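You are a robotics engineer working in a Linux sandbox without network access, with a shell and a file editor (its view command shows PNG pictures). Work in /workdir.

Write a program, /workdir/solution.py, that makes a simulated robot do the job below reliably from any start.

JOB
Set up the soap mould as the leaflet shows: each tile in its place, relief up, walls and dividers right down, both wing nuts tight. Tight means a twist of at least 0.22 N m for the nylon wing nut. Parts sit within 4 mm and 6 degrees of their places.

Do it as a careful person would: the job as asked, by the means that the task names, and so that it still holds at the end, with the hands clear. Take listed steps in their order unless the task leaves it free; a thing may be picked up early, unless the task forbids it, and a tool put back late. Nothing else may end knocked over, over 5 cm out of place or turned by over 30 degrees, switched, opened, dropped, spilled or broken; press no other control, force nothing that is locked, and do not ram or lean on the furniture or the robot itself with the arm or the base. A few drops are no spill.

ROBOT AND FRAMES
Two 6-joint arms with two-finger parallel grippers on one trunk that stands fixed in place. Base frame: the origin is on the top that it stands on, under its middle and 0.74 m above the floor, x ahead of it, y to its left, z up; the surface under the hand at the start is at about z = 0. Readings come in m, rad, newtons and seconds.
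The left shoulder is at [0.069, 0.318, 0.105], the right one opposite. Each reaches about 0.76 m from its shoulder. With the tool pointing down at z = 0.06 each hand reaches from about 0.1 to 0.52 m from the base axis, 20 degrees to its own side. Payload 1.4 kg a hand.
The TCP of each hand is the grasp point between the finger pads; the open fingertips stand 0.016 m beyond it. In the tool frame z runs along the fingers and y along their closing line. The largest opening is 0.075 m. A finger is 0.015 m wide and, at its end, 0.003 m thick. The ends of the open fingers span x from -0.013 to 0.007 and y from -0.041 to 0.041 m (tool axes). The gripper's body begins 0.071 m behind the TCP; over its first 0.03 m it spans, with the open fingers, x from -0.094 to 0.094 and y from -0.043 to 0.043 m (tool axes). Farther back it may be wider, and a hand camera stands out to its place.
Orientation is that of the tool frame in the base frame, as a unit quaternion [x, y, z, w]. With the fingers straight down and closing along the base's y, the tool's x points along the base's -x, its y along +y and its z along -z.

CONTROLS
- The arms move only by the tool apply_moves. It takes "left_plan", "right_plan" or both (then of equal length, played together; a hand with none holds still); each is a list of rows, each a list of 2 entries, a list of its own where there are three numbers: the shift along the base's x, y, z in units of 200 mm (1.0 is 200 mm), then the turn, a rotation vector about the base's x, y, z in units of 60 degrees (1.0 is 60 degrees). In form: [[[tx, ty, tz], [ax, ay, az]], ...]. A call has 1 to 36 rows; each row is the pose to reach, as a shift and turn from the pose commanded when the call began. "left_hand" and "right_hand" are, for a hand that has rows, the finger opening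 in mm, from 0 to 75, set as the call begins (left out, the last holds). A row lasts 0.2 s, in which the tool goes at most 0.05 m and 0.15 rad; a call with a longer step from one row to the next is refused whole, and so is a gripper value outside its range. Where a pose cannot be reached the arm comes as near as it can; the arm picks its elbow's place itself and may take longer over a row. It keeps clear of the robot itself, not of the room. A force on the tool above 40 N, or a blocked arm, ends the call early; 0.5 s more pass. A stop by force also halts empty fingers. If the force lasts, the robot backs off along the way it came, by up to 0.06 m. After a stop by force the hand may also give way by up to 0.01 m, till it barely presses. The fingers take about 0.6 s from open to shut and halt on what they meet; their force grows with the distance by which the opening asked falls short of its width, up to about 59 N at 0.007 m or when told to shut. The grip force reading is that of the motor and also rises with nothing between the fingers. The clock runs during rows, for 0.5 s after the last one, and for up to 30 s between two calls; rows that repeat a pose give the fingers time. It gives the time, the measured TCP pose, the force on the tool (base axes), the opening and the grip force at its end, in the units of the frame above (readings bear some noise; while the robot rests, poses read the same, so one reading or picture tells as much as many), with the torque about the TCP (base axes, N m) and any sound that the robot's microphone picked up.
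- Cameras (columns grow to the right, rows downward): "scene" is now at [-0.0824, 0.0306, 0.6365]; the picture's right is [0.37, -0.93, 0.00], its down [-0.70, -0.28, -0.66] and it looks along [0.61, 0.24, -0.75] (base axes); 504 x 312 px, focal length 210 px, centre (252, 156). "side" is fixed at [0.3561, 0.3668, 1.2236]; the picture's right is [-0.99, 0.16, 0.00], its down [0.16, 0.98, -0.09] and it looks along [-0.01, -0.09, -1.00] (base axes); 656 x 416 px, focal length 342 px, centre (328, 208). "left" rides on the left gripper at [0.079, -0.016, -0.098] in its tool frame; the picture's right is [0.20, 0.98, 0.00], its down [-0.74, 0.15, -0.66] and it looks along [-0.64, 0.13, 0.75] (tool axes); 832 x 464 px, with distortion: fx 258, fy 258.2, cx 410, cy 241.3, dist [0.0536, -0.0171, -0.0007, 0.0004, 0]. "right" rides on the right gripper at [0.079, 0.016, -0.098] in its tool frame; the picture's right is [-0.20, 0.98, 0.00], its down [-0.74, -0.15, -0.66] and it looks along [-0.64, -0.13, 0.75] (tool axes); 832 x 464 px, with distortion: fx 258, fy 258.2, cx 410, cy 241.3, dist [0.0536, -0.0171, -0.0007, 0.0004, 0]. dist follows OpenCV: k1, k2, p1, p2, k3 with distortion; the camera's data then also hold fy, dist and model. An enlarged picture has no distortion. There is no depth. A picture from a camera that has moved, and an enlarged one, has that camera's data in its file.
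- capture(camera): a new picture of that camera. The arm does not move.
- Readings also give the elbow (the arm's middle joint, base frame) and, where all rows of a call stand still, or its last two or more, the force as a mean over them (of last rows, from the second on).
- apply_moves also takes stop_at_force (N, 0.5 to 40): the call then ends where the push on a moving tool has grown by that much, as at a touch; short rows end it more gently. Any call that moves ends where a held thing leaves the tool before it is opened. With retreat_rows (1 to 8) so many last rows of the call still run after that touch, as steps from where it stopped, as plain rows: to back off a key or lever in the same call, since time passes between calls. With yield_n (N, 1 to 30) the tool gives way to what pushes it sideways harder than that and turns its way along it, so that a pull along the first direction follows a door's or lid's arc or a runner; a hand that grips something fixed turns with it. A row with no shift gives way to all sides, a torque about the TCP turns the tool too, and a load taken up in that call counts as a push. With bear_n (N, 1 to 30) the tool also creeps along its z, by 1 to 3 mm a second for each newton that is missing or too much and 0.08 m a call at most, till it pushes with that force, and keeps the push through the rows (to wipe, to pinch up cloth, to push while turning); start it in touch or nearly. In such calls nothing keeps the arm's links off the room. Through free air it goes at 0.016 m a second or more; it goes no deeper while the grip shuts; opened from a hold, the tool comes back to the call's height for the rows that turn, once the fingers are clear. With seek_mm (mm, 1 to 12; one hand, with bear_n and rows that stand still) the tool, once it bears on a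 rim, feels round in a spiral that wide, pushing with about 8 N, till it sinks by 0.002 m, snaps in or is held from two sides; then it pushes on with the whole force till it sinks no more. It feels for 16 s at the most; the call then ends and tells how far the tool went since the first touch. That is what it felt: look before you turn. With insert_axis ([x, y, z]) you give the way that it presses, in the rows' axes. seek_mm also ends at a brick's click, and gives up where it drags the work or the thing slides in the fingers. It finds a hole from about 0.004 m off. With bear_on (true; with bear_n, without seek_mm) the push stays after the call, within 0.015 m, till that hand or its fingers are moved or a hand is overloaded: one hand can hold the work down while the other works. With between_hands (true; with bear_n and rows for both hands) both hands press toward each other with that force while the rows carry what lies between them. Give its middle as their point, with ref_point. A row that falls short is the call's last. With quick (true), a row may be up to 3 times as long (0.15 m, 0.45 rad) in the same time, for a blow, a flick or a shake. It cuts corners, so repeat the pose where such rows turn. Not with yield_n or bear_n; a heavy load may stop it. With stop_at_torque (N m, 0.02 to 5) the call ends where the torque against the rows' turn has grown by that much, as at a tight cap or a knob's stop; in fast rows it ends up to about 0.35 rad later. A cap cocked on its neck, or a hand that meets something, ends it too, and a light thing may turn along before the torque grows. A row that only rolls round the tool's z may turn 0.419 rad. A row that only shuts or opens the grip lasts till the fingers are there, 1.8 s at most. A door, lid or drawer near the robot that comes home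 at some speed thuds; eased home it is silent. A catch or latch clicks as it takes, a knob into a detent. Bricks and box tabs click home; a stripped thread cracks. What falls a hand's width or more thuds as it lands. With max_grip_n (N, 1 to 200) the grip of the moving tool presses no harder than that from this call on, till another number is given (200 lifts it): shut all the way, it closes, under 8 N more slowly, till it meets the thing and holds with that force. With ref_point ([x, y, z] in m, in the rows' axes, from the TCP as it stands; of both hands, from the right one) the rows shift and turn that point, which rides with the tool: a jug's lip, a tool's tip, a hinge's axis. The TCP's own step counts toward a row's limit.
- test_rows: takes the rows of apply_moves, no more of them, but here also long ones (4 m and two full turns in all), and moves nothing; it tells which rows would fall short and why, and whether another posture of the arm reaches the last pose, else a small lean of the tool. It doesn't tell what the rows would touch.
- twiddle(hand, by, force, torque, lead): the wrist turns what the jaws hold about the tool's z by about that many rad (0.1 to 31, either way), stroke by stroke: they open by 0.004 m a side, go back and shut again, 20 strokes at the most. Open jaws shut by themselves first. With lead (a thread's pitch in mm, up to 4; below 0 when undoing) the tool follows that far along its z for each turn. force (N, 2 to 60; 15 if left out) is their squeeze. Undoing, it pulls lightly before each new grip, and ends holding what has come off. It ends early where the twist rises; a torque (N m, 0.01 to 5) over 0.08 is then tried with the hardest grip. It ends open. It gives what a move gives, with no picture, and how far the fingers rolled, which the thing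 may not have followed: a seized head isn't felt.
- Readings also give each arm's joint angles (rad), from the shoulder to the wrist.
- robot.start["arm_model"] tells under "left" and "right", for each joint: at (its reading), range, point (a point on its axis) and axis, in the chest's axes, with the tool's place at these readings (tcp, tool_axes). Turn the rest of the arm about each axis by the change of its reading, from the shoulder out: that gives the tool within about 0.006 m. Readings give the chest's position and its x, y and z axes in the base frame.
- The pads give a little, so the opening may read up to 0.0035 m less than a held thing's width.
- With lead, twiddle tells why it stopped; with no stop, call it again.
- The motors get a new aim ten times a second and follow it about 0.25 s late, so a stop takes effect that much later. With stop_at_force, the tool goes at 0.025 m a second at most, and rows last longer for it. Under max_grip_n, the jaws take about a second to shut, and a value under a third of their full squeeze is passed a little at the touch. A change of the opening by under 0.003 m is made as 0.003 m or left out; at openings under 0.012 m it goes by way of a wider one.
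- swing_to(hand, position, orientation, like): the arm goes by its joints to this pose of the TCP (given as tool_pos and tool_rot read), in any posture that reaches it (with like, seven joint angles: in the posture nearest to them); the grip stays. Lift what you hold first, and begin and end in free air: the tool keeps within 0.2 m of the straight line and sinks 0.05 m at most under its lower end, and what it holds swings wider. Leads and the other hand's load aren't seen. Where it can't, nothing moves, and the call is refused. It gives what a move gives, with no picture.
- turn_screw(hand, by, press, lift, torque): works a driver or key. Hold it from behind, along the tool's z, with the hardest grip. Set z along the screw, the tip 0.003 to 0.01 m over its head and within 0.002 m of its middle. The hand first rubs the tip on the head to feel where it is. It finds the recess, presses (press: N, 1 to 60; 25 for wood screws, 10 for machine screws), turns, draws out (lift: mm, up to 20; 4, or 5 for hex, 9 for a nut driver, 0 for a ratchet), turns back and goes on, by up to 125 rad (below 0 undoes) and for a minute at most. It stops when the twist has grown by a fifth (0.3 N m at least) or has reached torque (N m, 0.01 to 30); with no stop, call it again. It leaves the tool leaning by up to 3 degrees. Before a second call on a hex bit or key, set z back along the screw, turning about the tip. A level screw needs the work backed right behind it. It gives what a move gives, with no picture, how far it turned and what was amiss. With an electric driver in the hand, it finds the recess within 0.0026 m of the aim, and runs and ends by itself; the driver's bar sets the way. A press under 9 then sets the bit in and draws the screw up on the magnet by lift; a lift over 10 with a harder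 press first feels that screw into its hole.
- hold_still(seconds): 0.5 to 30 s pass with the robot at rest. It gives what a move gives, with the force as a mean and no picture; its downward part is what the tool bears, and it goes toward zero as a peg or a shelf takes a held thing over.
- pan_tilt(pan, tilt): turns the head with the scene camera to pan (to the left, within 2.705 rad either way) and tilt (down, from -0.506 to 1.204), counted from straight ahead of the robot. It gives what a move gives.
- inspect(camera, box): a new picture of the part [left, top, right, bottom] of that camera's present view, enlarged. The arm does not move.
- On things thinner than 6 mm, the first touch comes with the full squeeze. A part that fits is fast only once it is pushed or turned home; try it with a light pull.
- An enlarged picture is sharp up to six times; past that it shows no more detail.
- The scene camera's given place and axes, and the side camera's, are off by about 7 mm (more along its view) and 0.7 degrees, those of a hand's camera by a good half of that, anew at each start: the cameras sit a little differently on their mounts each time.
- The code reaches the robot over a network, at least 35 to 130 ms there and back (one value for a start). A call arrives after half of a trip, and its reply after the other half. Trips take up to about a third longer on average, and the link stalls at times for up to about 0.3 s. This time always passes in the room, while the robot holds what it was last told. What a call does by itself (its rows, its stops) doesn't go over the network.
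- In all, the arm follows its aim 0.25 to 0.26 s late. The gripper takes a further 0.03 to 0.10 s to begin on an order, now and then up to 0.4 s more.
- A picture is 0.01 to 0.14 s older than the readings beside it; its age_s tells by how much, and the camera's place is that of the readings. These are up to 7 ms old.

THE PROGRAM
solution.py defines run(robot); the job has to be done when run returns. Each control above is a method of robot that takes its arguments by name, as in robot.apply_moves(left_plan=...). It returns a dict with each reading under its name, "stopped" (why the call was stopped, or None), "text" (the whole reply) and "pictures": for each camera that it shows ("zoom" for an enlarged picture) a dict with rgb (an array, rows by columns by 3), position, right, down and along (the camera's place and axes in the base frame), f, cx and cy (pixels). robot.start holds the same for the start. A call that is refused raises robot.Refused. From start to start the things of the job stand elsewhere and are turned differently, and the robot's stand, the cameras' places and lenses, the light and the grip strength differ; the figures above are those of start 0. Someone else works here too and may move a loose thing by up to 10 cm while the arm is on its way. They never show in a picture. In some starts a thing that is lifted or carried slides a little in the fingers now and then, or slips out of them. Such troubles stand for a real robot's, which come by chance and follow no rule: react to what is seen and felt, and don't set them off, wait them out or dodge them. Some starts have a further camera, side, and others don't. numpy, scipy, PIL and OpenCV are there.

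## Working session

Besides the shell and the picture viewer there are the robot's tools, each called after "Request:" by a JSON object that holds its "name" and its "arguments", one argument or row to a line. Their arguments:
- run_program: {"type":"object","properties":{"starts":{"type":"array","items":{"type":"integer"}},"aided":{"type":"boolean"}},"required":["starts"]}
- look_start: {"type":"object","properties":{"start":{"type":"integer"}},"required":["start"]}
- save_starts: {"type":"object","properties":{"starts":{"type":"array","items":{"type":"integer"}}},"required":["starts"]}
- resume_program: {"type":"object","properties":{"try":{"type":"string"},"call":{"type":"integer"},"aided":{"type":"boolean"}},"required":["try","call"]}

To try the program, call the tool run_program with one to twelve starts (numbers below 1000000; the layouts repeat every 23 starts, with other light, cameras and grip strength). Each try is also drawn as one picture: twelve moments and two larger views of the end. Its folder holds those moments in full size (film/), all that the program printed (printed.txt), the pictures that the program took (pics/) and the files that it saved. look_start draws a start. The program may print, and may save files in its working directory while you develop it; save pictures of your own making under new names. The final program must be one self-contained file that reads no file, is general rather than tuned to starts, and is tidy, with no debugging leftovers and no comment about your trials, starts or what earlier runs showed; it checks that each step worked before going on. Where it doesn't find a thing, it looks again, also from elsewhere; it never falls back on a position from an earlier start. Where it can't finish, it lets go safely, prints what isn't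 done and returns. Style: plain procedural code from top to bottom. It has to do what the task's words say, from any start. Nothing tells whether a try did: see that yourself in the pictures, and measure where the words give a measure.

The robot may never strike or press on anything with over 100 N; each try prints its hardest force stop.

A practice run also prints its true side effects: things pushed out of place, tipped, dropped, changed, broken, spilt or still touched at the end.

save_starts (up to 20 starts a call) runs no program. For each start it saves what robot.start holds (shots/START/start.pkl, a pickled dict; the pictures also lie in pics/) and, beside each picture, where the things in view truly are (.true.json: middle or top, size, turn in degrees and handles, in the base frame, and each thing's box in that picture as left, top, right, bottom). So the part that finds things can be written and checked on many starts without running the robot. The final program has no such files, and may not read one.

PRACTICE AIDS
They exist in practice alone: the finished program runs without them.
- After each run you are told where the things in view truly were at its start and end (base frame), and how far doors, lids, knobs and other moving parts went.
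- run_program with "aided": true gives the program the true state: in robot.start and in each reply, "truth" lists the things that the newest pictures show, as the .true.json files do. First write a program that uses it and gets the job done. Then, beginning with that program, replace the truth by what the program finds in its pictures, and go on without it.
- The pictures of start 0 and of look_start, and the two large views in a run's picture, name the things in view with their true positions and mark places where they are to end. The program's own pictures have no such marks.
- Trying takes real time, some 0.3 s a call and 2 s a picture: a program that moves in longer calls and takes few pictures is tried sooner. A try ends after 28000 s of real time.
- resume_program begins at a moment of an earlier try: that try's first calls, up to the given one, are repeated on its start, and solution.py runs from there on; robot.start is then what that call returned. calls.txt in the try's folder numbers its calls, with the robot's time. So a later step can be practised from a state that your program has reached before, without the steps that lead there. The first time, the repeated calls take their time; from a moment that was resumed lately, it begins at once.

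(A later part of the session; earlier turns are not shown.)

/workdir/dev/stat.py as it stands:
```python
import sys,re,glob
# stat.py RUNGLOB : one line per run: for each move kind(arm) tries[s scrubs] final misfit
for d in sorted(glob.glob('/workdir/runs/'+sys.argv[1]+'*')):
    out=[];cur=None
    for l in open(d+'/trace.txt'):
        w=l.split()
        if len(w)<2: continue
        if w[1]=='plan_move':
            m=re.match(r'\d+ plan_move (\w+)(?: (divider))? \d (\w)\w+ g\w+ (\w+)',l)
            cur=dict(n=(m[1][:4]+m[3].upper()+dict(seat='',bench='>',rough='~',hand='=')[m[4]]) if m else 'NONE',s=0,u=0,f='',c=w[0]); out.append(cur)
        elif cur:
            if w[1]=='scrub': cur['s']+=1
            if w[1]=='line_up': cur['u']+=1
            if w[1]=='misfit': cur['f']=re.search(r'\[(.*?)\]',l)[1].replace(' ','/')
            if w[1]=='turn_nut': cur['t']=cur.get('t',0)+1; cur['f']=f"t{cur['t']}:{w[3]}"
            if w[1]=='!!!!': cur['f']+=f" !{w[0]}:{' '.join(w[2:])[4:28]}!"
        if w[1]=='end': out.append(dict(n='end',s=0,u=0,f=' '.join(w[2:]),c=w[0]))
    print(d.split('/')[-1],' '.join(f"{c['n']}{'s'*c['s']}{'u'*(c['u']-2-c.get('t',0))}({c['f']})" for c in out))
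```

```bash
cd /workdir; python dev/stat.py 04[12]; for r in 041 042; do echo == $r; grep 'plan_move\|!!!!\|best_guess\|out_of_place\|find_mould\|route lacks\|push_out\|TEXT\|survey' runs/$r*/trace.txt | cut -c1-150 | head -48; done
```

```text
041_start57 wallL(46./24.3) wallL( !359:wall or the mould is not!) wallL~(579.3/-16.7) wallR=() wallLs(0.6/-0.2) wallL(0.5/-0.4) blocR(1.1/-0.2) blocR>() blocLsu(0.6/0.6) longL(1.6/-0.7) shorL(1./0.5) shorL(1.3/0.6) cleaL(0.8/0.1) cleaLs(2.8/-0.3) nutR~() nutRu(t14:0.54) nutR~() nutR>() nutL(t13:0.53) end(real=1463)
042_start52 wallR~(501.9/-7.2) wallRs(1.8/0.2) wallL=() wallR(0.4/-0.3) blocRsssssuuuuu(4.6/1.4) blocRsssssuuuu(2.3/-0.8) blocR~(328.6/-19.5) blocRs(0.7/0.2) blocR(359.7/31.8) blocRsssssuuuuu(0.9/0.3) blocR~(407.9/31.1) wallR() wallR(1.3/0.3) blocRs(0.7/-0.1) longL(1.3/0.1) shorL(0.8/0.3) shorL(1.4/0.5) cleaL(1.5/-0.2 !1020:cleat or the mould is no! !1031:mould is not to be seen! !1041:mould is not to be seen! !1051:mould is not to be seen! !1061:mould is not to be seen! !1071:mould is not to be seen! !1081:mould is not to be seen! !1091:mould is not to be seen! !1101:mould is not to be seen! !1111:mould is not to be seen! !1121:mould is not to be seen! !1131:mould is not to be seen! !1141:mould is not to be seen! !1151:mould is not to be seen! !1161:mould is not to be seen!) end(real=1398)
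== 041
311 plan_move wall 1 left g123 seat cost 1.5 [284 52 17]
330 !!!! the wall or the mould is not where it should be
342 fit find_mould x1 base 0.89/557 [0.4 1. 0. 0. -0.1 0. ] | wall 2 0.34/425 [0.4 0.7 -0.4 -0.4 0. -0.2]
342 out_of_place []
342 survey 2 views 
342 out_of_place ['sun 2', 'wall 2']
342 best_guess sun 2 head 6 0.78 [329 28 45] up[-24. -86. 45.] yaw -103 0s
346 best_guess sun 2 right 6 0.59 [326 20 29] up[17. -2. 99.] yaw -110 1s
350 best_guess sun 2 right 7 0.58 [333 27 23] up[9. 0. 100.] yaw -112 1s
350 best_guess wall 2 head 6 0.93 [356 24 44] up[-1. 99. -14.] yaw 68 1s
354 best_guess wall 2 right 7 0.90 [403 4 35] up[0. 99. 14.] yaw -112 1s
354 plan_move wall 1 left g123 seat cost 1.0 [284 52 17]
359 !!!! the wall or the mould is not where it should be
371 fit find_mould x1 base 0.94/533 [0. 0. 0.1 0. -0.1 0. ] | sun 2 0.71/55 [0.1 -0.1 0.1 0. 0. -0.2]
371 out_of_place []
371 survey 2 views 
371 out_of_place []
371 plan_move wall 1 left g123 rough cost 2.1 [245 519 0]
391 fit find_mould x1 base 0.93/541 [0.1 -0.1 0.1 0. -0.1 0. ] | sun 2 0.71/55 [0.1 -0.1 0.1 0. 0. -0.3]
391 out_of_place []
391 survey 2 views wall 1:0.84[244 522 0]
391 best_guess wall 1 head 7 0.96 [243 521 0] up[0. 0. 100.] yaw -53 1s
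395 best_guess wall 1 left 3 0.97 [243 522 0] up[0. 0. 100.] yaw -52 1s
395 out_of_place []
395 plan_move wall 2 right g487 hand cost 6.2 [487 -206 104]
416 plan_move wall 2 left g2 seat cost 0.6 [284 52 17]
442 push_outward True
448 plan_move wall 1 left g3 seat cost 1.1 [393 9 18]
477 push_outward True
483 plan_move block 1 right g529 seat cost 1.3 [294 -82 18]
506 plan_move block 2 right g999 bench cost 2.4 [140 119 0]
521 plan_move block 2 left g1000 seat cost 1.2 [384 144 18]
556 plan_move long divider 1 left g317 seat cost 1.2 [341 31 17]
597 plan_move short divider 2 left g1529 seat cost 2.1 [352 65 17]
634 plan_move short divider 1 left g1528 seat cost 2.1 [327 -2 18]
670 plan_move cleat 2 left g947 seat cost 2.1 [386 144 57]
696 plan_move cleat 1 left g933 seat cost 2.7 [294 -82 58]
732 plan_move nut 1 right gNone rough cost 2.9 [340 -194 7]
760 fit find_mould x1 base 0.88/590 [0.1 -0.1 0. -0.1 0. 0. ] | cleat 1 0.78/209 [0.5 0.1 0. -0.1 0.2 -1.3]
760 out_of_place []
760 survey 2 views nut 1:0.79[348 -193 7]
760 best_guess nut 1 head 15 1.27 [347 -193 6] up[-5. 100. -2.] yaw 46 1s
764 best_guess nut 1 right 16 1.12 [346 -193 7] up[-1. 100. -4.] yaw 47 2s
764 plan_move nut 1 right g88 seat cost 6.1 [293 -83 88]
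949 plan_move nut 2 right gNone rough cost 1.4 [395 -240 7]
978 fit find_mould x1 base 0.87/657 [-2.2 0.2 0.1 -0.2 0. -0.6] | nut 1 0.84/76 [0. 0. 2.2 0.6 -0.5 1.3]
978 out_of_place []
978 survey 2 views nut 2:0.74[391 -243 7]
== 042
294 plan_move wall 2 right gNone rough cost 4.5 [407 -301 7]
303 !!!! the fingers shut to 0.0 mm on the wall
316 fit find_mould x1 base 0.60/1363 [-1.3 -2.9 0.3 -0.2 0.1 -0.2] | wall 1 0.41/459 [-0.1 -0.8 0.4 -0.6 -0.1 -0.9]
316 out_of_place ['long divider 1', 'short divider 1', 'short divider 2']
329 survey 4 views wall 2:0.90[333 308 7] long divider 1:0.87[328 329 5] short divider 1:0.92[251 358 5] short divider 2:0.86[385 395 5]
329 best_guess short divider 1 head 7 0.87 [238 347 28] up[-5. 0. 100.] yaw 17 0s
334 best_guess short divider 1 left 3 0.78 [247 358 12] up[-6. -4. 100.] yaw 15 0s
334 best_guess wall 2 head 5 0.87 [320 299 24] up[4. -100. 1.] yaw -161 1s
338 best_guess wall 2 left 3 0.87 [334 307 8] up[2. -100. -1.] yaw -162 1s
338 best_guess long divider 1 head 7 0.82 [314 320 27] up[-4. -4. 100.] yaw 16 1s
343 best_guess long divider 1 left 3 0.82 [331 332 6] up[-2. -8. 100.] yaw 15 1s
343 best_guess short divider 2 head 7 0.85 [372 386 24] up[-2. -5. 100.] yaw 16 1s
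347 best_guess short divider 2 left 3 0.90 [383 396 7] up[-3. -9. 100.] yaw 15 0s
347 out_of_place ['wall 1']
347 best_guess wall 1 head 4 0.73 [232 11 47] up[-6. 2. 100.] yaw -11 1s
351 best_guess wall 1 left 2 0.80 [250 14 21] up[-2. 3. 100.] yaw -13 0s
351 plan_move wall 1 right g3 seat cost 1.1 [227 -106 18]
384 push_outward True
390 plan_move wall 2 left g408 hand cost 5.2 [371 131 137]
410 plan_move wall 2 right g2 seat cost 0.7 [253 11 17]
432 push_outward True
438 plan_move block 2 right g1000 seat cost 1.3 [120 -20 17]
504 !!!! the block does not go in
516 fit find_mould x2 base 0.58/980 [0.2 1.5 0.2 -0.1 0. -0.5] | flower 1 0.83/152 [-0.3 2.5 0.2 -0.3 -0.1 0.1] | wall 2 0.57/408 [0.5 1.5 -0.3 -0.8 0
516 out_of_place []
516 survey 2 views 
516 out_of_place ['wall 1']
516 best_guess wall 1 head 3 0.88 [210 -98 44] up[5. 3. 100.] yaw 168 0s
520 best_guess wall 1 left 7 0.66 [231 -104 17] up[-1. 1. 100.] yaw 169 2s
520 plan_move block 2 right g1000 seat cost 0.6 [120 -20 18]
581 !!!! the block does not go in
593 fit find_mould x1 base 0.57/968 [-0.6 0.5 0.1 0. 0. -0.4] | leaf 2 0.80/107 [-0.2 2.2 0.2 -0.3 -0.1 0.3] | wall 1 0.50/417 [-0.2 0.5 0.2 -0.7 0. 0
593 out_of_place []
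593 survey 2 views 
593 out_of_place ['wall 1']
593 best_guess wall 1 head 5 0.85 [212 -99 42] up[5. 3. 100.] yaw 168 1s
597 best_guess wall 1 left 7 0.89 [229 -102 17] up[0. 0. 100.] yaw 168 1s
597 plan_move block 2 right g1000 rough cost 2.1 [350 -399 0]
617 fit find_mould x1 base 0.56/1001 [-0.2 -1. 0.1 -0.2 0. -0.3] | wall 1 0.50/393 [-0.3 0.2 0.2 -0.3 -0.1 0.4]
617 out_of_place []
617 survey 2 views block 2:0.88[350 -401 0]
617 best_guess block 2 head 5 0.94 [350 -401 -1] up[0. 0. 100.] yaw -13 0s
621 best_guess block 2 right 8 0.97 [350 -401 0] up[0. 0. 100.] yaw -13 1s
621 out_of_place ['wall 1']
621 best_guess wall 1 head 4 0.83 [211 -99 43] up[5. 3. 100.] yaw 168 1s
625 best_guess wall 1 right 2 0.92 [227 -105 18] up[1. 1. 100.] yaw 168 1s
625 plan_move block 2 right g22 seat cost 1.7 [360 -73 18]
659 plan_move block 1 right g508 seat cost 2.7 [122 -21 18]
```

```bash
cd /workdir; wc -l src/*; ls runs | tail -8; cat dev/build.sh; cat dev/tr.sh
```

```text
   153 src/1_geometry.py
   180 src/2_shapes.py
   244 src/3_vision.py
   475 src/4_planning.py
   174 src/5_motion.py
   344 src/6_looking.py
   114 src/7_calibration.py
   129 src/7z_fallen.py
   260 src/8_handling.py
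   125 src/9_nuts.py
   179 src/9z_job.py
  2377 total
035_start60
036_start54
037_start56
038_start56
039_start56
040_start56
041_start57
042_start52
#!/bin/bash
# build.sh [final | "STATE.pkl STATE.pkl ..." [extra.py]]
cd /workdir
if [ "$1" = final ]; then cat src/[0-9]*.py > solution.py
else (cat src/[0-9]*.py; echo "RESUME = '$1'.split()"; cat dev/trace.py $2) > solution.py; fi
python -c "import ast;ast.parse(open('/workdir/solution.py').read())" && wc -l solution.py
#!/bin/bash
# tr.sh RUN [from] [lines] [width] : compact trace
grep -v '^ *File\|^ *[~^]' /workdir/runs/$1*/trace.txt | awk -v a=${2:-0} '$1>=a' | sed 's/fit locate/loc/; s/ [0-9.]*\/[0-9]* \[[-0-9. ]*\] |/ |/' | cut -c1-${4:-150} | head -${3:-80}
```

```bash
cd /workdir; cat src/1_geometry* src/2_shapes*
```

```text
"""Sets up the soap mould: tiles, side walls, end blocks, dividers, cleats and wing nuts, in the leaflet's order.

Parts are found by fitting their edges to the camera pictures. Part sizes are written in mm, all else is in m and rad.
"""
import cv2
import numpy as np
from scipy.optimize import least_squares
from scipy.spatial import ConvexHull
from scipy.spatial.transform import Rotation


# ---------------------------------------------------------------- poses

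def rot(vector):
    return Rotation.from_rotvec(np.array(vector, float)).as_matrix()


def rotvec(R):
    return Rotation.from_matrix(np.array(R)).as_rotvec()


def about(axis, angle):
    angle, i, j = np.asarray(angle, float), (axis + 1) % 3, (axis + 2) % 3
    R = np.zeros(angle.shape + (3, 3))
    R[..., axis, axis] = 1
    R[..., i, i] = R[..., j, j] = np.cos(angle)
    R[..., j, i], R[..., i, j] = np.sin(angle), -np.sin(angle)
    return R


def rx(angle):
    return about(0, angle)


def ry(angle):
    return about(1, angle)


def rz(angle):
    return about(2, angle)


def pose(R=np.eye(3), p=(0, 0, 0)):
    p = np.asarray(p, float)
    T = np.zeros(np.broadcast_shapes(R.shape[:-2], p.shape[:-1]) + (4, 4))
    T[..., :3, :3], T[..., :3, 3], T[..., 3, 3] = R, p, 1
    return T


def shift(x, y, z):
    return pose(p=(x, y, z))


def inv(T):
    return np.linalg.inv(T)


def apply(T, points):
    return np.asarray(points, float) @ T[:3, :3].T + T[:3, 3]


def nudged(T, d):
    return pose(rot(d[3:]) @ T[:3, :3], T[:3, 3] + d[:3])


def offset(A, B):
    """The shift and turn that take pose B to pose A."""
    return np.r_[A[:3, 3] - B[:3, 3], rotvec(A[:3, :3] @ B[:3, :3].T)]


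def turned(T, R, centre):
    return pose(R, centre - R @ centre) @ T


def heading(T):
    return np.arctan2(T[1, 0], T[0, 0])


def norm(v):
    return np.linalg.norm(v, axis=-1)


# ---------------------------------------------------------------- the arms

SIDE = {"left": 1.0, "right": -1.0}
ARMS = list(SIDE)
DOWN = np.diag([-1.0, 1.0, -1.0])
Q_LOW = np.array([-2.583, -1.536, 0.035, -1.536, 0.035, -2.059])
Q_HIGH = np.array([3.019, 2.059, 3.054, 1.536, 3.107, 2.059])
Q_REST = np.array([-0.2, -0.6, 1.4, 0.9, np.pi / 2, 0.0])
SHOULDER, UPPER, FORE, FORE_BEND, WRIST = 0.1048, 0.264, np.hypot(0.245, 0.06), np.arctan2(0.06, 0.245), 0.074
TCP_FROM_WRIST = np.array([0.044, 0.0, 0.1662])


def other_arm(arm):
    return ARMS[1 - ARMS.index(arm)]


def arm_foot(arm):
    return np.array([0.06, 0.3 * SIDE[arm], 0.0])


def forward(arm, q):
    """Tool poses for joint angles (the last axis of q)."""
    q, s = np.moveaxis(np.asarray(q, float), -1, 0), -SIDE[arm]
    a1, a2, a3 = q[1], q[1] + q[2] - FORE_BEND, q[1] + q[2] + q[3]
    r = 0.02 + UPPER * np.sin(a1) + FORE * np.sin(a2) + WRIST * np.sin(a3)
    z = SHOULDER + UPPER * np.cos(a1) + FORE * np.cos(a2) + WRIST * np.cos(a3)
    R = rz(s * q[0]) @ ry(a3 - np.pi) @ rx(-s * (q[4] - np.pi / 2)) @ rz(-s * q[5]) @ DOWN
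    return pose(R, arm_foot(arm) + np.stack([r * np.cos(q[0]), s * r * np.sin(q[0]), z], -1) + R @ TCP_FROM_WRIST)


def links(arm, q):
    """The frames of the upper arm, the forearm and the wrist, each at the link's inner end with z along it."""
    upper = pose(rz(-SIDE[arm] * q[..., 0]), arm_foot(arm)) @ pose(ry(q[..., 1]), (0.02, 0, SHOULDER))
    fore = upper @ pose(ry(q[..., 2] - FORE_BEND), (0, 0, UPPER))
    return upper, fore, fore @ pose(ry(q[..., 3] + FORE_BEND), (0, 0, FORE))


def inverse(arm, T):
    """Elbow-up joint angles for tool poses, and how far (rad) each stays inside the arm's reach."""
    s = -SIDE[arm]
    wrist = T[..., :3, 3] - T[..., :3, :3] @ TCP_FROM_WRIST - arm_foot(arm)
    yaw = np.arctan2(wrist[..., 1], wrist[..., 0])
    M = rz(-yaw) @ T[..., :3, :3] @ DOWN
    a3 = np.pi + np.arctan2(M[..., 0, 2], M[..., 2, 2])
    r = np.hypot(wrist[..., 0], wrist[..., 1]) - 0.02 - WRIST * np.sin(a3)
    z = wrist[..., 2] - SHOULDER - WRIST * np.cos(a3)
    cosine = (r * r + z * z - UPPER ** 2 - FORE ** 2) / (2 * UPPER * FORE)
    bend = np.arccos(np.clip(cosine, -1, 0.99))
    a1 = np.arctan2(r, z) - np.arctan2(FORE * np.sin(bend), UPPER + FORE * np.cos(bend))
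    q = np.stack([s * yaw, a1, bend + FORE_BEND, a3 - a1 - bend - FORE_BEND,
                  np.pi / 2 + s * np.arcsin(np.clip(M[..., 1, 2], -1, 1)), -s * np.arctan2(M[..., 1, 0], M[..., 1, 1])], -1)
    return q, np.minimum((0.97 - cosine) * 1.5, (r - 0.06) * 5)


def sag(q):
    """How far the joints give under the arm's own weight."""
    none = 0 * q[..., 0]
    return 0.008 * np.stack([none, np.sin(q[..., 1]), none, np.sin(q[..., 1:4].sum(-1)), np.cos(q[..., 4]), none], -1)


def joints_for(job, arm, T):
    """The joint readings that truly bring the tool to the poses T, and their least margin to a limit."""
    q, margin = inverse(arm, inv(job["stand"][arm]) @ T)
    q = q - sag(q) - job["joint_error"][arm]
    return q, np.minimum(margin, np.minimum(q - Q_LOW, Q_HIGH - q).min(-1))


def tool_for(job, arm, q):
    q = q + job["joint_error"][arm]
    return job["stand"][arm] @ forward(arm, q + sag(q))


# ---------------------------------------------------------------- shapes, made of convex solids

COLOURS = {"table": (150, 126, 95), "red": (150, 86, 66), "pine": (200, 163, 106), "white": (225, 228, 228),
           "pink": (228, 125, 175), "yellow": (235, 188, 45), "green": (62, 155, 80), "steel": (165, 168, 172),
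           "hole": (42, 30, 22), "black": (68, 67, 69), "room": (150, 150, 150), "unknown": (128, 128, 128)}
MATERIALS = list(COLOURS)
ALBEDO = np.array(list(COLOURS.values()), float)


def cuboid(x0, x1, y0, y1, z0, z1):
    return [(x, y, z) for x in (x0, x1) for y in (y0, y1) for z in (z0, z1)]


def bevelled(x0, x1, y0, y1, z0, z1):
    (x0, x1), (y0, y1) = sorted((x0, x1)), sorted((y0, y1))
    return cuboid(x0, x1, y0, y1, z0, z1 - 3) + cuboid(x0 + 1.5, x1 - 1.5, y0 + 1.5, y1 - 1.5, z1, z1)[::2]


def ring(x, z, radius, n=12):
    return [(x + radius * np.cos(a), radius * np.sin(a), z) for a in np.arange(n) * 2 * np.pi / n]


def bore(top, radius):
    return "hole", ring(0, top - 1, radius) + ring(0, top + 0.05, radius)


def shape(solids):
    """Packs (material, corners in mm) pairs into planes for ray casting, boxes and points along the edges."""
    planes, points, tangents = [], [], []
    for _, corners in solids:
        corners = np.array(corners, float) / 1000
        faces = ConvexHull(corners).equations
        faces = faces[np.unique(np.round(faces, 5) + 0.0, axis=0, return_index=True)[1]]
        on = (np.abs(corners @ faces[:, :3].T + faces[:, 3]) < 2e-6).astype(int)
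        for i, j in zip(*np.nonzero(np.triu(on @ on.T >= 2, 1))):
            n = max(int(norm(corners[j] - corners[i]) / 0.001), 1)
            points.append(corners[i] + (np.arange(n)[:, None] + 0.5) / n * (corners[j] - corners[i]))
            tangents.append(np.tile((corners[j] - corners[i]) / n, (n, 1)))
        planes.append(faces)
    boxes = np.array([[np.min(corners, 0), np.max(corners, 0)] for _, corners in solids]) / 1000
    return {"planes": planes, "material": [MATERIALS.index(m) for m, _ in solids], "points": np.vstack(points),
            "tangents": np.vstack(tangents), "boxes": boxes, "box": np.array([boxes[:, 0].min(0), boxes[:, 1].max(0)])}


FLOOR, CLEAT_TOP, STUD_TOP, STUD_X, GROOVE_X = 18, 82, 94, 122.8, 36.5


def base_solids():
    solids = [("red", cuboid(-152, 152, -78, 78, 6, FLOOR)), ("unknown", cuboid(-152, 152, -78, 78, 0, 6))]
    for k in (-1, 1):
        x = k * STUD_X
        solids += [("red", bevelled(-152, 152, k * 78, k * 66.3, FLOOR, FLOOR + 9)),
                   ("red", bevelled(k * 152, k * 140.6, -66.3, 66.3, FLOOR, FLOOR + 9)),
                   ("steel", ring(x, 79, 3) + ring(x, STUD_TOP - 1, 3) + ring(x, STUD_TOP, 2)),
                   ("unknown", ring(x, FLOOR, 3, 6) + ring(x, 79, 3, 6))]
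        solids += [("pine", bevelled(x - 22, x + 22, k * 16.5, k * 36.5, FLOOR, FLOOR + 6)) for x in (-73, 0, 73)]
    return solids


def between_grooves(half_length, half_groove):
    a, b = GROOVE_X - half_groove, GROOVE_X + half_groove
    return [(-half_length, -b), (-a, a), (b, half_length)]


def finger_solids(k):
    def section(z, back, thickness):
        return [(x, k * y, z) for x in (back, 7.5) for y in (0.3, thickness + 0.3)]
    return [section(16, -5, 2.8) + section(-12.7, -27.6, 7.8), section(-12.7, -27.6, 7.8) + section(-60, -48, 27.6)]


WING = [(6.5, 1.6), (13.2, 4.2), (19, 12.2), (19, 19.2), (14.3, 21), (6, 11.1)]
SHAPES = {
    "base": shape(base_solids()),
    "rack": shape([("pine", cuboid(x - 8, x + 8, a, b, 0, top)) for x in (-105, -35, 35, 105)
                   for a, b, top in ((-36, -26.6, 20.5), (-21.4, 21.4, 20.5), (26.6, 36, 20.5), (-36, 36, 5))]
                  + [("pine", cuboid(-105, 105, -10, 10, 0, 5))]),
    "leaf": shape([("green", cuboid(-33.5, 33.5, -23.5, 23.5, 0, 12.3))]),
    "sun": shape([("yellow", cuboid(-33.5, 33.5, -23.5, 23.5, 0, 12.3))]),
    "flower": shape([("pink", cuboid(-33.5, 33.5, -23.5, 23.5, 0, 12.3))]),
    "wall": shape([("pine", cuboid(-140, 140, -2, 7, 0, 50))]
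                  + [("pine", cuboid(a, b, -7, -2, 0, 50)) for a, b in between_grooves(140, 2.9)]
                  + [("hole", cuboid(x - 2.9, x + 2.9, -6.7, -2, 0.5, 49.5)) for x in (-GROOVE_X, GROOVE_X)]),
    "block": shape([("pine", cuboid(-10, 15, -51, 51, 0, 50)), bore(50, 3.75), ("hole", cuboid(-14.7, -10, -2.9, 2.9, 0.5, 49.5))]
                   + [("pine", cuboid(-15, -10, k * 2.9, k * 51, 0, 50)) for k in (-1, 1)]),
    "long divider": shape([("white", cuboid(-111.5, 111.5, -2, 2, 0, 25))]
                          + [("white", cuboid(a, b, -2, 2, 25, 50)) for a, b in between_grooves(111.5, 2.7)]),
    "short divider": shape([("white", cuboid(-55.5, 55.5, -2, 2, 25, 50))]
                           + [("white", cuboid(k * 2.7, k * 55.5, -2, 2, 0, 25)) for k in (-1, 1)]),
    "cleat": shape([("red", cuboid(-15, 15, -78, 78, 10, 24)), bore(24, 3.85)]
                   + [("red", cuboid(-15, 15, k * 68, k * 78, 0, 10)) for k in (-1, 1)]),
    "nut": shape([("black", ring(0, 0, 7.3, 16) + ring(0, 10.8, 7.3, 16)), bore(10.8, 3.7)]
                 + [("black", [(k * x, y, z) for x, z in WING for y in (-2, 2)]) for k in (-1, 1)]),
}
TILES, DIVIDERS = ("leaf", "sun", "flower"), ("long divider", "short divider")
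FINGERS = {k: shape(list(zip(("black", "unknown"), finger_solids(k)))) for k in (-1, 1)}
FINGER_MASKS = {k: shape([("unknown", [(x + np.sign(x) * 1.2, y + k * (1 if abs(y) > 1 else -1), z + 1.2) for x, y, z in corners])
                          for corners in finger_solids(k)]) for k in (-1, 1)}
HAND_MASK = shape([("unknown", cuboid(-82, 12, -68, 68, -110, -56)), ("unknown", cuboid(-88, 0, -45, 45, -270, -110)),
                   ("unknown", cuboid(60, 105, -38, 38, -125, -78)), ("unknown", cuboid(0, 65, -22, 22, -150, -105))])
LINK_MASK = shape([("unknown", cuboid(-58, 58, -48, 48, -45, 300))])
WRIST_MASK = shape([("unknown", cuboid(-92, 35, -36, 36, 35, 108))])


def place_on_base(x, y, z, yaw):
    return pose(rz(yaw), np.array([x, y, z]) / 1000)


# The leaflet's steps. Each lists (kind, pose on the base); the tile pattern looks the same from either long side.
# A nut is listed where it rests on its stud before the thread takes.
STEPS = [
    [(kind, place_on_base(k * x, k * 26.5, FLOOR, 0)) for k in (-1, 1) for x, kind in zip((-73, 0, 73), TILES)],
    [("wall", place_on_base(0, 59, FLOOR, 0)), ("wall", place_on_base(0, -59, FLOOR, np.pi))],
    [("block", place_on_base(STUD_X, 0, FLOOR, 0)), ("block", place_on_base(-STUD_X, 0, FLOOR, np.pi))],
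    [("long divider", place_on_base(0, 0, FLOOR, 0))],
    [("short divider", place_on_base(k * GROOVE_X, 0, FLOOR, np.pi / 2)) for k in (-1, 1)],
    [("cleat", place_on_base(k * STUD_X, 0, CLEAT_TOP - 24, 0)) for k in (-1, 1)],
    [("nut", place_on_base(k * STUD_X, 0, CLEAT_TOP + 6, 0)) for k in (-1, 1)],
]

# The heights over its seat at which a part meets an edge of the mould and may catch.
CATCHES = {**dict.fromkeys(TILES, (0.006,)), "wall": (0.013, 0.008), "block": (0.076, 0.05, 0.013), "long divider": (0.05, 0.013),
           "short divider": (0.05, 0.025, 0.013), "cleat": (0.026, 0.01), "nut": (0.006,)}
ENTRY = {kind: heights[0] for kind, heights in CATCHES.items()}


def middle(kind):
    return SHAPES[kind]["box"].mean(0)


def alike(kind):
    """The turns that leave a part looking the same."""
    half_turn = ry(np.pi) if kind == "wall" else rx(np.pi) if kind == "block" else rz(np.pi)
    return [np.eye(4), turned(np.eye(4), half_turn, middle(kind))]


def flipped(kind):
    """The half turn that leaves a part's outline as it is but brings its grooves, slots or relief to the other side."""
    return turned(np.eye(4), rz(np.pi) if kind in ("wall", "block") else rx(np.pi), middle(kind))


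def resting(kind, R, x=0.0, y=0.0):
    """The pose of a part that is turned by R and lies on the bench with its middle over x, y."""
    centre = R @ middle(kind)
    return pose(R, [x - centre[0], y - centre[1], -(SHAPES[kind]["points"] @ R[2]).min()])


def rest_turns(kind):
    """The ways in which a part can lie on the bench, the usual one first."""
    if kind == "nut":
        return [rx(np.pi / 2) @ rz(roll) for roll in (0.26, -0.26, 0)] + [np.eye(3)]
    over = {"wall": [rx(np.pi / 2), rx(-np.pi / 2)], "block": [ry(np.pi / 2), ry(-np.pi / 2)], "cleat": [ry(np.pi / 2), ry(np.pi)],
            "long divider": [rx(np.pi / 2)], "short divider": [rx(np.pi / 2)], "base": [], "rack": []}
    return [np.eye(3)] + over.get(kind, [rx(np.pi)])


def levelled(kind, T):
    """The nearest pose in which the part rests on the bench, and how far (m, at its ends) T is from that."""
    ups = np.array([(R @ turn[:3, :3])[2] for R in rest_turns(kind) for turn in alike(kind)])
    up = T[:3, :3] @ ups[np.argmax(ups @ T[2, :3])]
    flat = resting(kind, rot(np.cross(up, [0, 0, 1]) / np.sinc(np.arccos(min(up[2], 1)) / np.pi)) @ T[:3, :3], *apply(T, middle(kind))[:2])
    return flat, apart(kind, T, flat)


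def lies_flat(kind, T):
    return kind == "nut" and abs(T[2, 2]) < 0.5 and T[2, 3] < 0.0125


def corners_of(box):
    return np.array(cuboid(*box.T.ravel()))


def apart(kind, A, B):
    """The farthest that a corner of a part lies from where it would be in another pose."""
    corners = corners_of(SHAPES[kind]["box"])
    return norm(apply(A, corners) - apply(B, corners)).max()


def nearest_alike(kind, goal, T):
    return min((goal @ turn for turn in alike(kind)), key=lambda A: apart(kind, A, T))
```

```bash
cd /workdir; cat src/3_vision*
```

```text
# ---------------------------------------------------------------- fitting shapes to pictures

OPPONENT = np.array([[0.33, 0.33, 0.33], [2.5, -2.5, 0.0], [0.0, 2.0, -2.0]], np.float32)


def opponent(rgb):
    """Brightness, red against green and green against blue, on a log scale."""
    return np.log(rgb + 10).astype(np.float32) @ OPPONENT.T


def camera_pose(picture):
    R = np.array([picture["right"], picture["down"], picture["along"]]).T
    return pose(Rotation.from_matrix(R).as_matrix(), picture["position"])


def make_view(picture, body, mount):
    """A picture whose camera sits at mount on the named body."""
    return {"rgb": cv2.GaussianBlur(picture["rgb"].astype(np.float32), (0, 0), 0.6), "f": picture["f"],
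            "centre": np.array([picture["cx"], picture["cy"]]) - 0.5, "size": np.array(picture["rgb"].shape[1::-1]),
            "body": body, "mount": mount, "reported": camera_pose(picture)}


def project(view, points):
    return view["centre"] + view["f"] * points[..., :2] / np.maximum(points[..., 2:], 1e-3)


def rays_of(view, camera, uv):
    return np.c_[(uv - view["centre"]) / view["f"], np.ones(len(uv))] @ camera[:3, :3].T


def sample(image, uv):
    flat = uv.reshape(-1, 2).astype(np.float32)
    padded = np.vstack([flat, np.zeros((1024 - len(flat) % 1024, 2), np.float32)]).reshape(-1, 1024, 2)
    out = cv2.remap(image, padded, None, cv2.INTER_LINEAR, borderMode=cv2.BORDER_REPLICATE)
    return out.reshape(-1, *image.shape[2:])[:len(flat)].reshape(uv.shape[:-1] + image.shape[2:])


def cast(origin, rays, placed):
    """The first hit of each ray: its depth, material and surface normal. placed holds (name, shape, pose)."""
    depth = np.where(rays[:, 2] < -1e-6, -origin[2] / np.minimum(rays[:, 2], -1e-6), 9.0)
    material = np.where(depth < 2, MATERIALS.index("table"), MATERIALS.index("room"))
    normal = np.tile([0.0, 0.0, 1.0], (len(rays), 1))
    depth = depth * 1.1 + 0.01
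    for _, solid, T in placed:
        o, d = (origin - T[:3, 3]) @ T[:3, :3], rays @ T[:3, :3] + 1e-12
        a, b = (solid["box"][0] - 1e-4 - o) / d, (solid["box"][1] + 1e-4 - o) / d
        near = np.nonzero(np.maximum(np.minimum(a, b).max(1), 0) < np.maximum(a, b).min(1))[0]
        for faces, m in zip(solid["planes"], solid["material"] if len(near) else []):
            slope = faces[:, :3] @ d[near].T + 1e-15
            t = -(faces[:, :3] @ o + faces[:, 3])[:, None] / slope
            t_in = np.where(slope < 0, t, -9)
            enter = t_in.max(0)
            hit = (enter < np.where(slope > 0, t, 9).min(0)) & (enter > 0) & (enter < depth[near])
            k = near[hit]
            depth[k], material[k], normal[k] = enter[hit], m, faces[t_in[:, hit].argmax(0), :3] @ T[:3, :3].T
    return depth, material, normal


def visible_edges(view, scene, poses, wanted, spacing):
    """Edge points of the wanted bodies that show in a view, each with the colour step expected across it.

    scene holds (name of a body, shape, the shape's pose on that body)."""
    camera, scene = poses[view["body"]] @ view["mount"], scene + view.get("only here", [])
    placed = [(name, solid, poses[name] @ local) for name, solid, local in scene]
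    found = [np.zeros((0, 9))]
    for k, (name, solid, T) in enumerate(placed):
        if name in wanted and set(solid["material"]) != {MATERIALS.index("unknown")}:
            M = inv(camera) @ T
            points = apply(M, solid["points"])
            uv = project(view, points)
            step = project(view, points + solid["tangents"] @ M[:3, :3].T) - uv
            length = norm(step) + 1e-9
            keep = np.nonzero((points[:, 2] > 0.02) & (uv > 4).all(1) & (uv < view["size"] - 5).all(1))[0]
            keep = keep[np.diff(np.floor(np.cumsum(length[keep]) / spacing), prepend=0) > 0]
            found.append(np.c_[np.full(len(keep), k), apply(scene[k][2], solid["points"][keep]), uv[keep],
                               step[keep, ::-1] * [1, -1] / length[keep, None], points[keep, 2]])
    found = np.vstack(found)
    found = found[cast(camera[:3, 3], rays_of(view, camera, found[:, 4:6]), placed)[0] > found[:, 8] - 0.0008]
    uv, across, n = found[:, 4:6], found[:, 6:8], len(found)
    depth, material, normal = cast(camera[:3, 3], rays_of(view, camera, np.vstack([uv - across, uv + across])), placed)
    up = normal[:, 2]
    colour = opponent(ALBEDO[material] * (0.52 + 0.48 * up * np.abs(up).clip(0.5) * np.where(up > 0, 1, 0.4))[:, None])
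    change, known = colour[n:] - colour[:n], material != MATERIALS.index("unknown")
    black = material == MATERIALS.index("black")
    keep = (norm(change) > 0.2) & known[:n] & known[n:] & ~(black[:n] & black[n:])
    keep &= np.minimum(depth[:n], depth[n:]) > found[:, 8] - 0.012
    found = found[keep]
    return {"body": np.array([scene[int(k)][0] for k in found[:, 0]], str), "point": found[:, 1:4],
            "uv": found[:, 4:6], "across": found[:, 6:8], "change": change[keep]}


def edge_candidates(view, edges, reach):
    """Up to three places along each edge's normal where the picture changes in the expected way, and how well."""
    t = np.arange(-int(reach) - 3, int(reach) + 4)
    across = edges["across"]
    line = edges["uv"][:, None] + t[None, :, None] * across[:, None]
    profile = sum(sample(view["rgb"], line + k * (across[:, None, ::-1] * [1, -1])) for k in (-1.5, 0, 1.5)) / 3
    colour = opponent(profile)
    step = colour[:, 4:] - colour[:, :-4] + colour[:, 3:-1] - colour[:, 1:-3]
    size = norm(edges["change"])[:, None]
    agree = np.einsum("ntc,nc->nt", step, edges["change"] / size)
    quality = np.clip(agree / 1.8 / np.minimum(size, 0.9), 0, 1) * np.clip(1.5 * agree / (norm(step) + 1e-6), 0, 1)
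    by_shade_alone = norm(edges["change"][:, 1:])[:, None] < 0.35
    quality = np.maximum(quality, by_shade_alone * np.clip(norm(step) - 0.15, 0, 0.25))
    slope = norm(profile[:, 3:-1] - profile[:, 1:-3])
    a, b, c = slope[:, :-2], slope[:, 1:-1], slope[:, 2:]
    quality = np.where((b >= a) & (b > c) & (b > 4) & (quality[:, 1:-1] > 0.12), quality[:, 1:-1], 0)
    at = t[3:-3] + 0.5 * (a - c) / np.minimum(a - 2 * b + c, -1e-6) + (edges["uv"] * across).sum(1, keepdims=True)
    best = np.argsort(-quality, axis=1)[:, :3]
    return np.take_along_axis(at, best, 1), np.take_along_axis(quality, best, 1)


def edge_points(edges, poses):
    world = np.zeros_like(edges["point"])
    for name in set(edges["body"]):
        k = edges["body"] == name
        world[k] = apply(poses[name], edges["point"][k])
    return world


def edge_residuals(view, edges, poses, free, width):
    """Each edge point's gap (pixels) to its best candidate, its weight, and how the free bodies change the gap."""
    camera = poses[view["body"]] @ view["mount"]
    world, across = edge_points(edges, poses), edges["across"]
    points = apply(inv(camera), world)
    gaps = (project(view, points) * across).sum(1, keepdims=True) - edges["at"]
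    merit = edges["quality"] * np.clip(1 - (gaps / width) ** 2, 0, 1) ** 2
    best = merit.argmax(1)[:, None]
    push = view["f"] / points[:, 2:] * np.c_[across, -(across * points[:, :2]).sum(1) / points[:, 2]] @ camera[:3, :3].T
    J = np.zeros((len(gaps), 6 * len(free)))
    for i, name in enumerate(free):
        sign = (edges["body"] == name) - float(view["body"] == name)
        k = np.nonzero(sign)[0]
        J[k, 6 * i:6 * i + 6] = sign[k, None] * np.c_[push[k], np.cross(world[k] - poses[name][:3, 3], push[k])]
    return np.take_along_axis(gaps, best, 1)[:, 0], np.take_along_axis(merit, best, 1)[:, 0], J


def prior(body, parent, nominal, mm, degrees, frame=None):
    """Says that a body lies at nominal on its parent, give or take a shift and a turn in a frame on that parent."""
    sigma = np.r_[np.broadcast_to(mm, 3) / 1000, np.radians(np.broadcast_to(degrees, 3))]
    return {"body": body, "parent": parent, "nominal": nominal, "sigma": sigma, "frame": pose(p=nominal[:3, 3]) if frame is None else frame}


def lever(arm_of_lever):
    """Takes a shift and turn to the shift and turn of a point that lies so far off."""
    L = np.eye(6)
    L[:3, 3:] = np.cross(arm_of_lever, np.eye(3))
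    return L


def prior_terms(priors, poses, free):
    H, g = 1e-6 * np.eye(6 * len(free)), np.zeros(6 * len(free))
    for p in priors:
        T, P = poses[p["body"]], poses[p["parent"]] if p["parent"] else np.eye(4)
        frame = P @ p["frame"]
        A = np.kron(np.eye(2), frame[:3, :3].T) / p["sigma"][:, None] @ lever(frame[:3, 3] - (P @ p["nominal"])[:3, 3])
        J = np.zeros((6, 6 * len(free)))
        J[:, 6 * free.index(p["body"]):][:, :6] = A
        if p["parent"] in free:
            J[:, 6 * free.index(p["parent"]):][:, :6] = -A @ lever(T[:3, 3] - P[:3, 3])
        H += J.T @ J
        g += J.T @ A @ offset(T, P @ p["nominal"])
    return H, g


def fit(views, scene, poses, priors, wanted, reaches=(8, 4, 3), spacing=5.0):
    """Moves the bodies that have a prior till the wanted edges meet the pictures' edges.

    Gives the poses, each wanted body's share of edge points found and their number, and each moved body's covariance."""
    poses, free = dict(poses), [p["body"] for p in priors]
    for reach in reaches:
        seen = [(view, visible_edges(view, scene, poses, wanted, spacing)) for view in views]
        seen = [(view, edges) for view, edges in seen if len(edges["uv"])]
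        for view, edges in seen:
            edges["at"], edges["quality"] = edge_candidates(view, edges, reach)
        for width in np.linspace(1.6, 0.6, 4) * reach:
            H, g = prior_terms(priors, poses, free)
            for view, edges in seen:
                gap, weight, J = edge_residuals(view, edges, poses, free, width)
                weight = weight / max(width / 2.5, 1) ** 2
                H += J.T @ (J * weight[:, None])
                g += J.T @ (gap * weight)
            for name, d in zip(free, -np.linalg.solve(H, g).reshape(-1, 6)):
                poses[name] = nudged(poses[name], d)
    found, count = dict.fromkeys(wanted, 0), dict.fromkeys(wanted, 0)
    for view, edges in seen:
        gap, weight, _ = edge_residuals(view, edges, poses, [], 2.5)
        for name, good in zip(edges["body"], (weight > 0.1) & (np.abs(gap) < 1.3)):
            found[name], count[name] = found[name] + good, count[name] + 1
    covariance = np.linalg.inv(H)
    return {"poses": poses, "share": {name: found[name] / (count[name] + 3) for name in wanted}, "count": count,
            "covariance": {name: covariance[6 * i:6 * i + 6, 6 * i:6 * i + 6] for i, name in enumerate(free)}}


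def gradient_maps(view, blur):
    if blur not in view.setdefault("maps", {}):
        scale = max(blur / 1.5, 1)
        colour = opponent(cv2.resize(view["rgb"], None, fx=1 / scale, fy=1 / scale, interpolation=cv2.INTER_AREA))
        g = np.stack([cv2.Sobel(colour, cv2.CV_32F, 1, 0), cv2.Sobel(colour, cv2.CV_32F, 0, 1)]) / 4
        g /= np.sqrt((g ** 2).sum((0, 3), keepdims=True) + 0.25 ** 2)
        view["maps"][blur] = [cv2.GaussianBlur(half, (0, 0), min(blur / scale, 1.2)) for half in g], scale
    return view["maps"][blur]


def search(views, scene, poses, moved, wanted, mm, degrees, frame=None):
    """A coarse search: moves some bodies together, by about so much in the given frame, to where the edges fit best."""
    rng = np.random.default_rng(0)
    frame = pose(p=poses[moved[0]][:3, 3]) if frame is None else frame
    axes, centre = frame[:3, :3], frame[:3, 3]
    spread = np.r_[np.broadcast_to(mm, 3) / 1000, np.radians(np.broadcast_to(degrees, 3))]
    seen = []
    for view in views:
        edges = visible_edges(view, scene, poses, wanted, 6.0)
        k = np.nonzero(np.isin(edges["body"], moved) != (view["body"] in moved))[0]
        k = rng.permutation(k)[:260 // len(views)]
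        if len(k):
            way = edges["change"][k] / norm(edges["change"][k])[:, None]
            seen.append((view, edge_points(edges, poses)[k] - centre, edges["across"][k], way))
    if not seen:
        return dict(poses)

    def places(d, view, points):
        R, moves = rot(d[:, 3:] @ axes.T), d[:, None, :3] @ axes.T
        camera = poses[view["body"]] @ view["mount"]
        points = (points - moves) @ R if view["body"] in moved else points @ R.transpose(0, 2, 1) + moves
        return project(view, (points + centre - camera[:3, 3]) @ camera[:3, :3])

    d = np.vstack([np.zeros(6), rng.normal(size=(1200, 6)) * spread])
    stray = max(np.median(norm(places(d[:50], view, points) - places(d[:1], view, points))) for view, points, _, _ in seen)
    for blur in [b for b in (12, 8, 5, 3) if b < stray / 2.2] + [2, 1.5]:
        score = -0.004 * ((d / (spread + 1e-9)) ** 2).sum(1) * sum(len(points) for _, points, _, _ in seen)
        for view, points, across, way in seen:
            (gx, gy), scale = gradient_maps(view, blur)
            uv = places(d, view, points)
            at = (uv + 0.5) / scale - 0.5
            answer = ((sample(gx, at) * across[:, :1] + sample(gy, at) * across[:, 1:]) * way).sum(2)
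            score += (np.maximum(answer, -0.05) * ((uv > 0) & (uv < view["size"])).all(2)).sum(1)
        best = d[np.argsort(-score)[:20]]
        step = spread * min(0.45, blur / stray) * rng.uniform(0.3, 1.3, (600, 1))
        d = np.vstack([best, np.repeat(best, 30, 0) + rng.normal(size=(600, 6)) * step])
    M = pose(p=axes @ best[0, :3]) @ turned(np.eye(4), rot(axes @ best[0, 3:]), centre)
    return {name: M @ T if name in moved else T for name, T in poses.items()}
```

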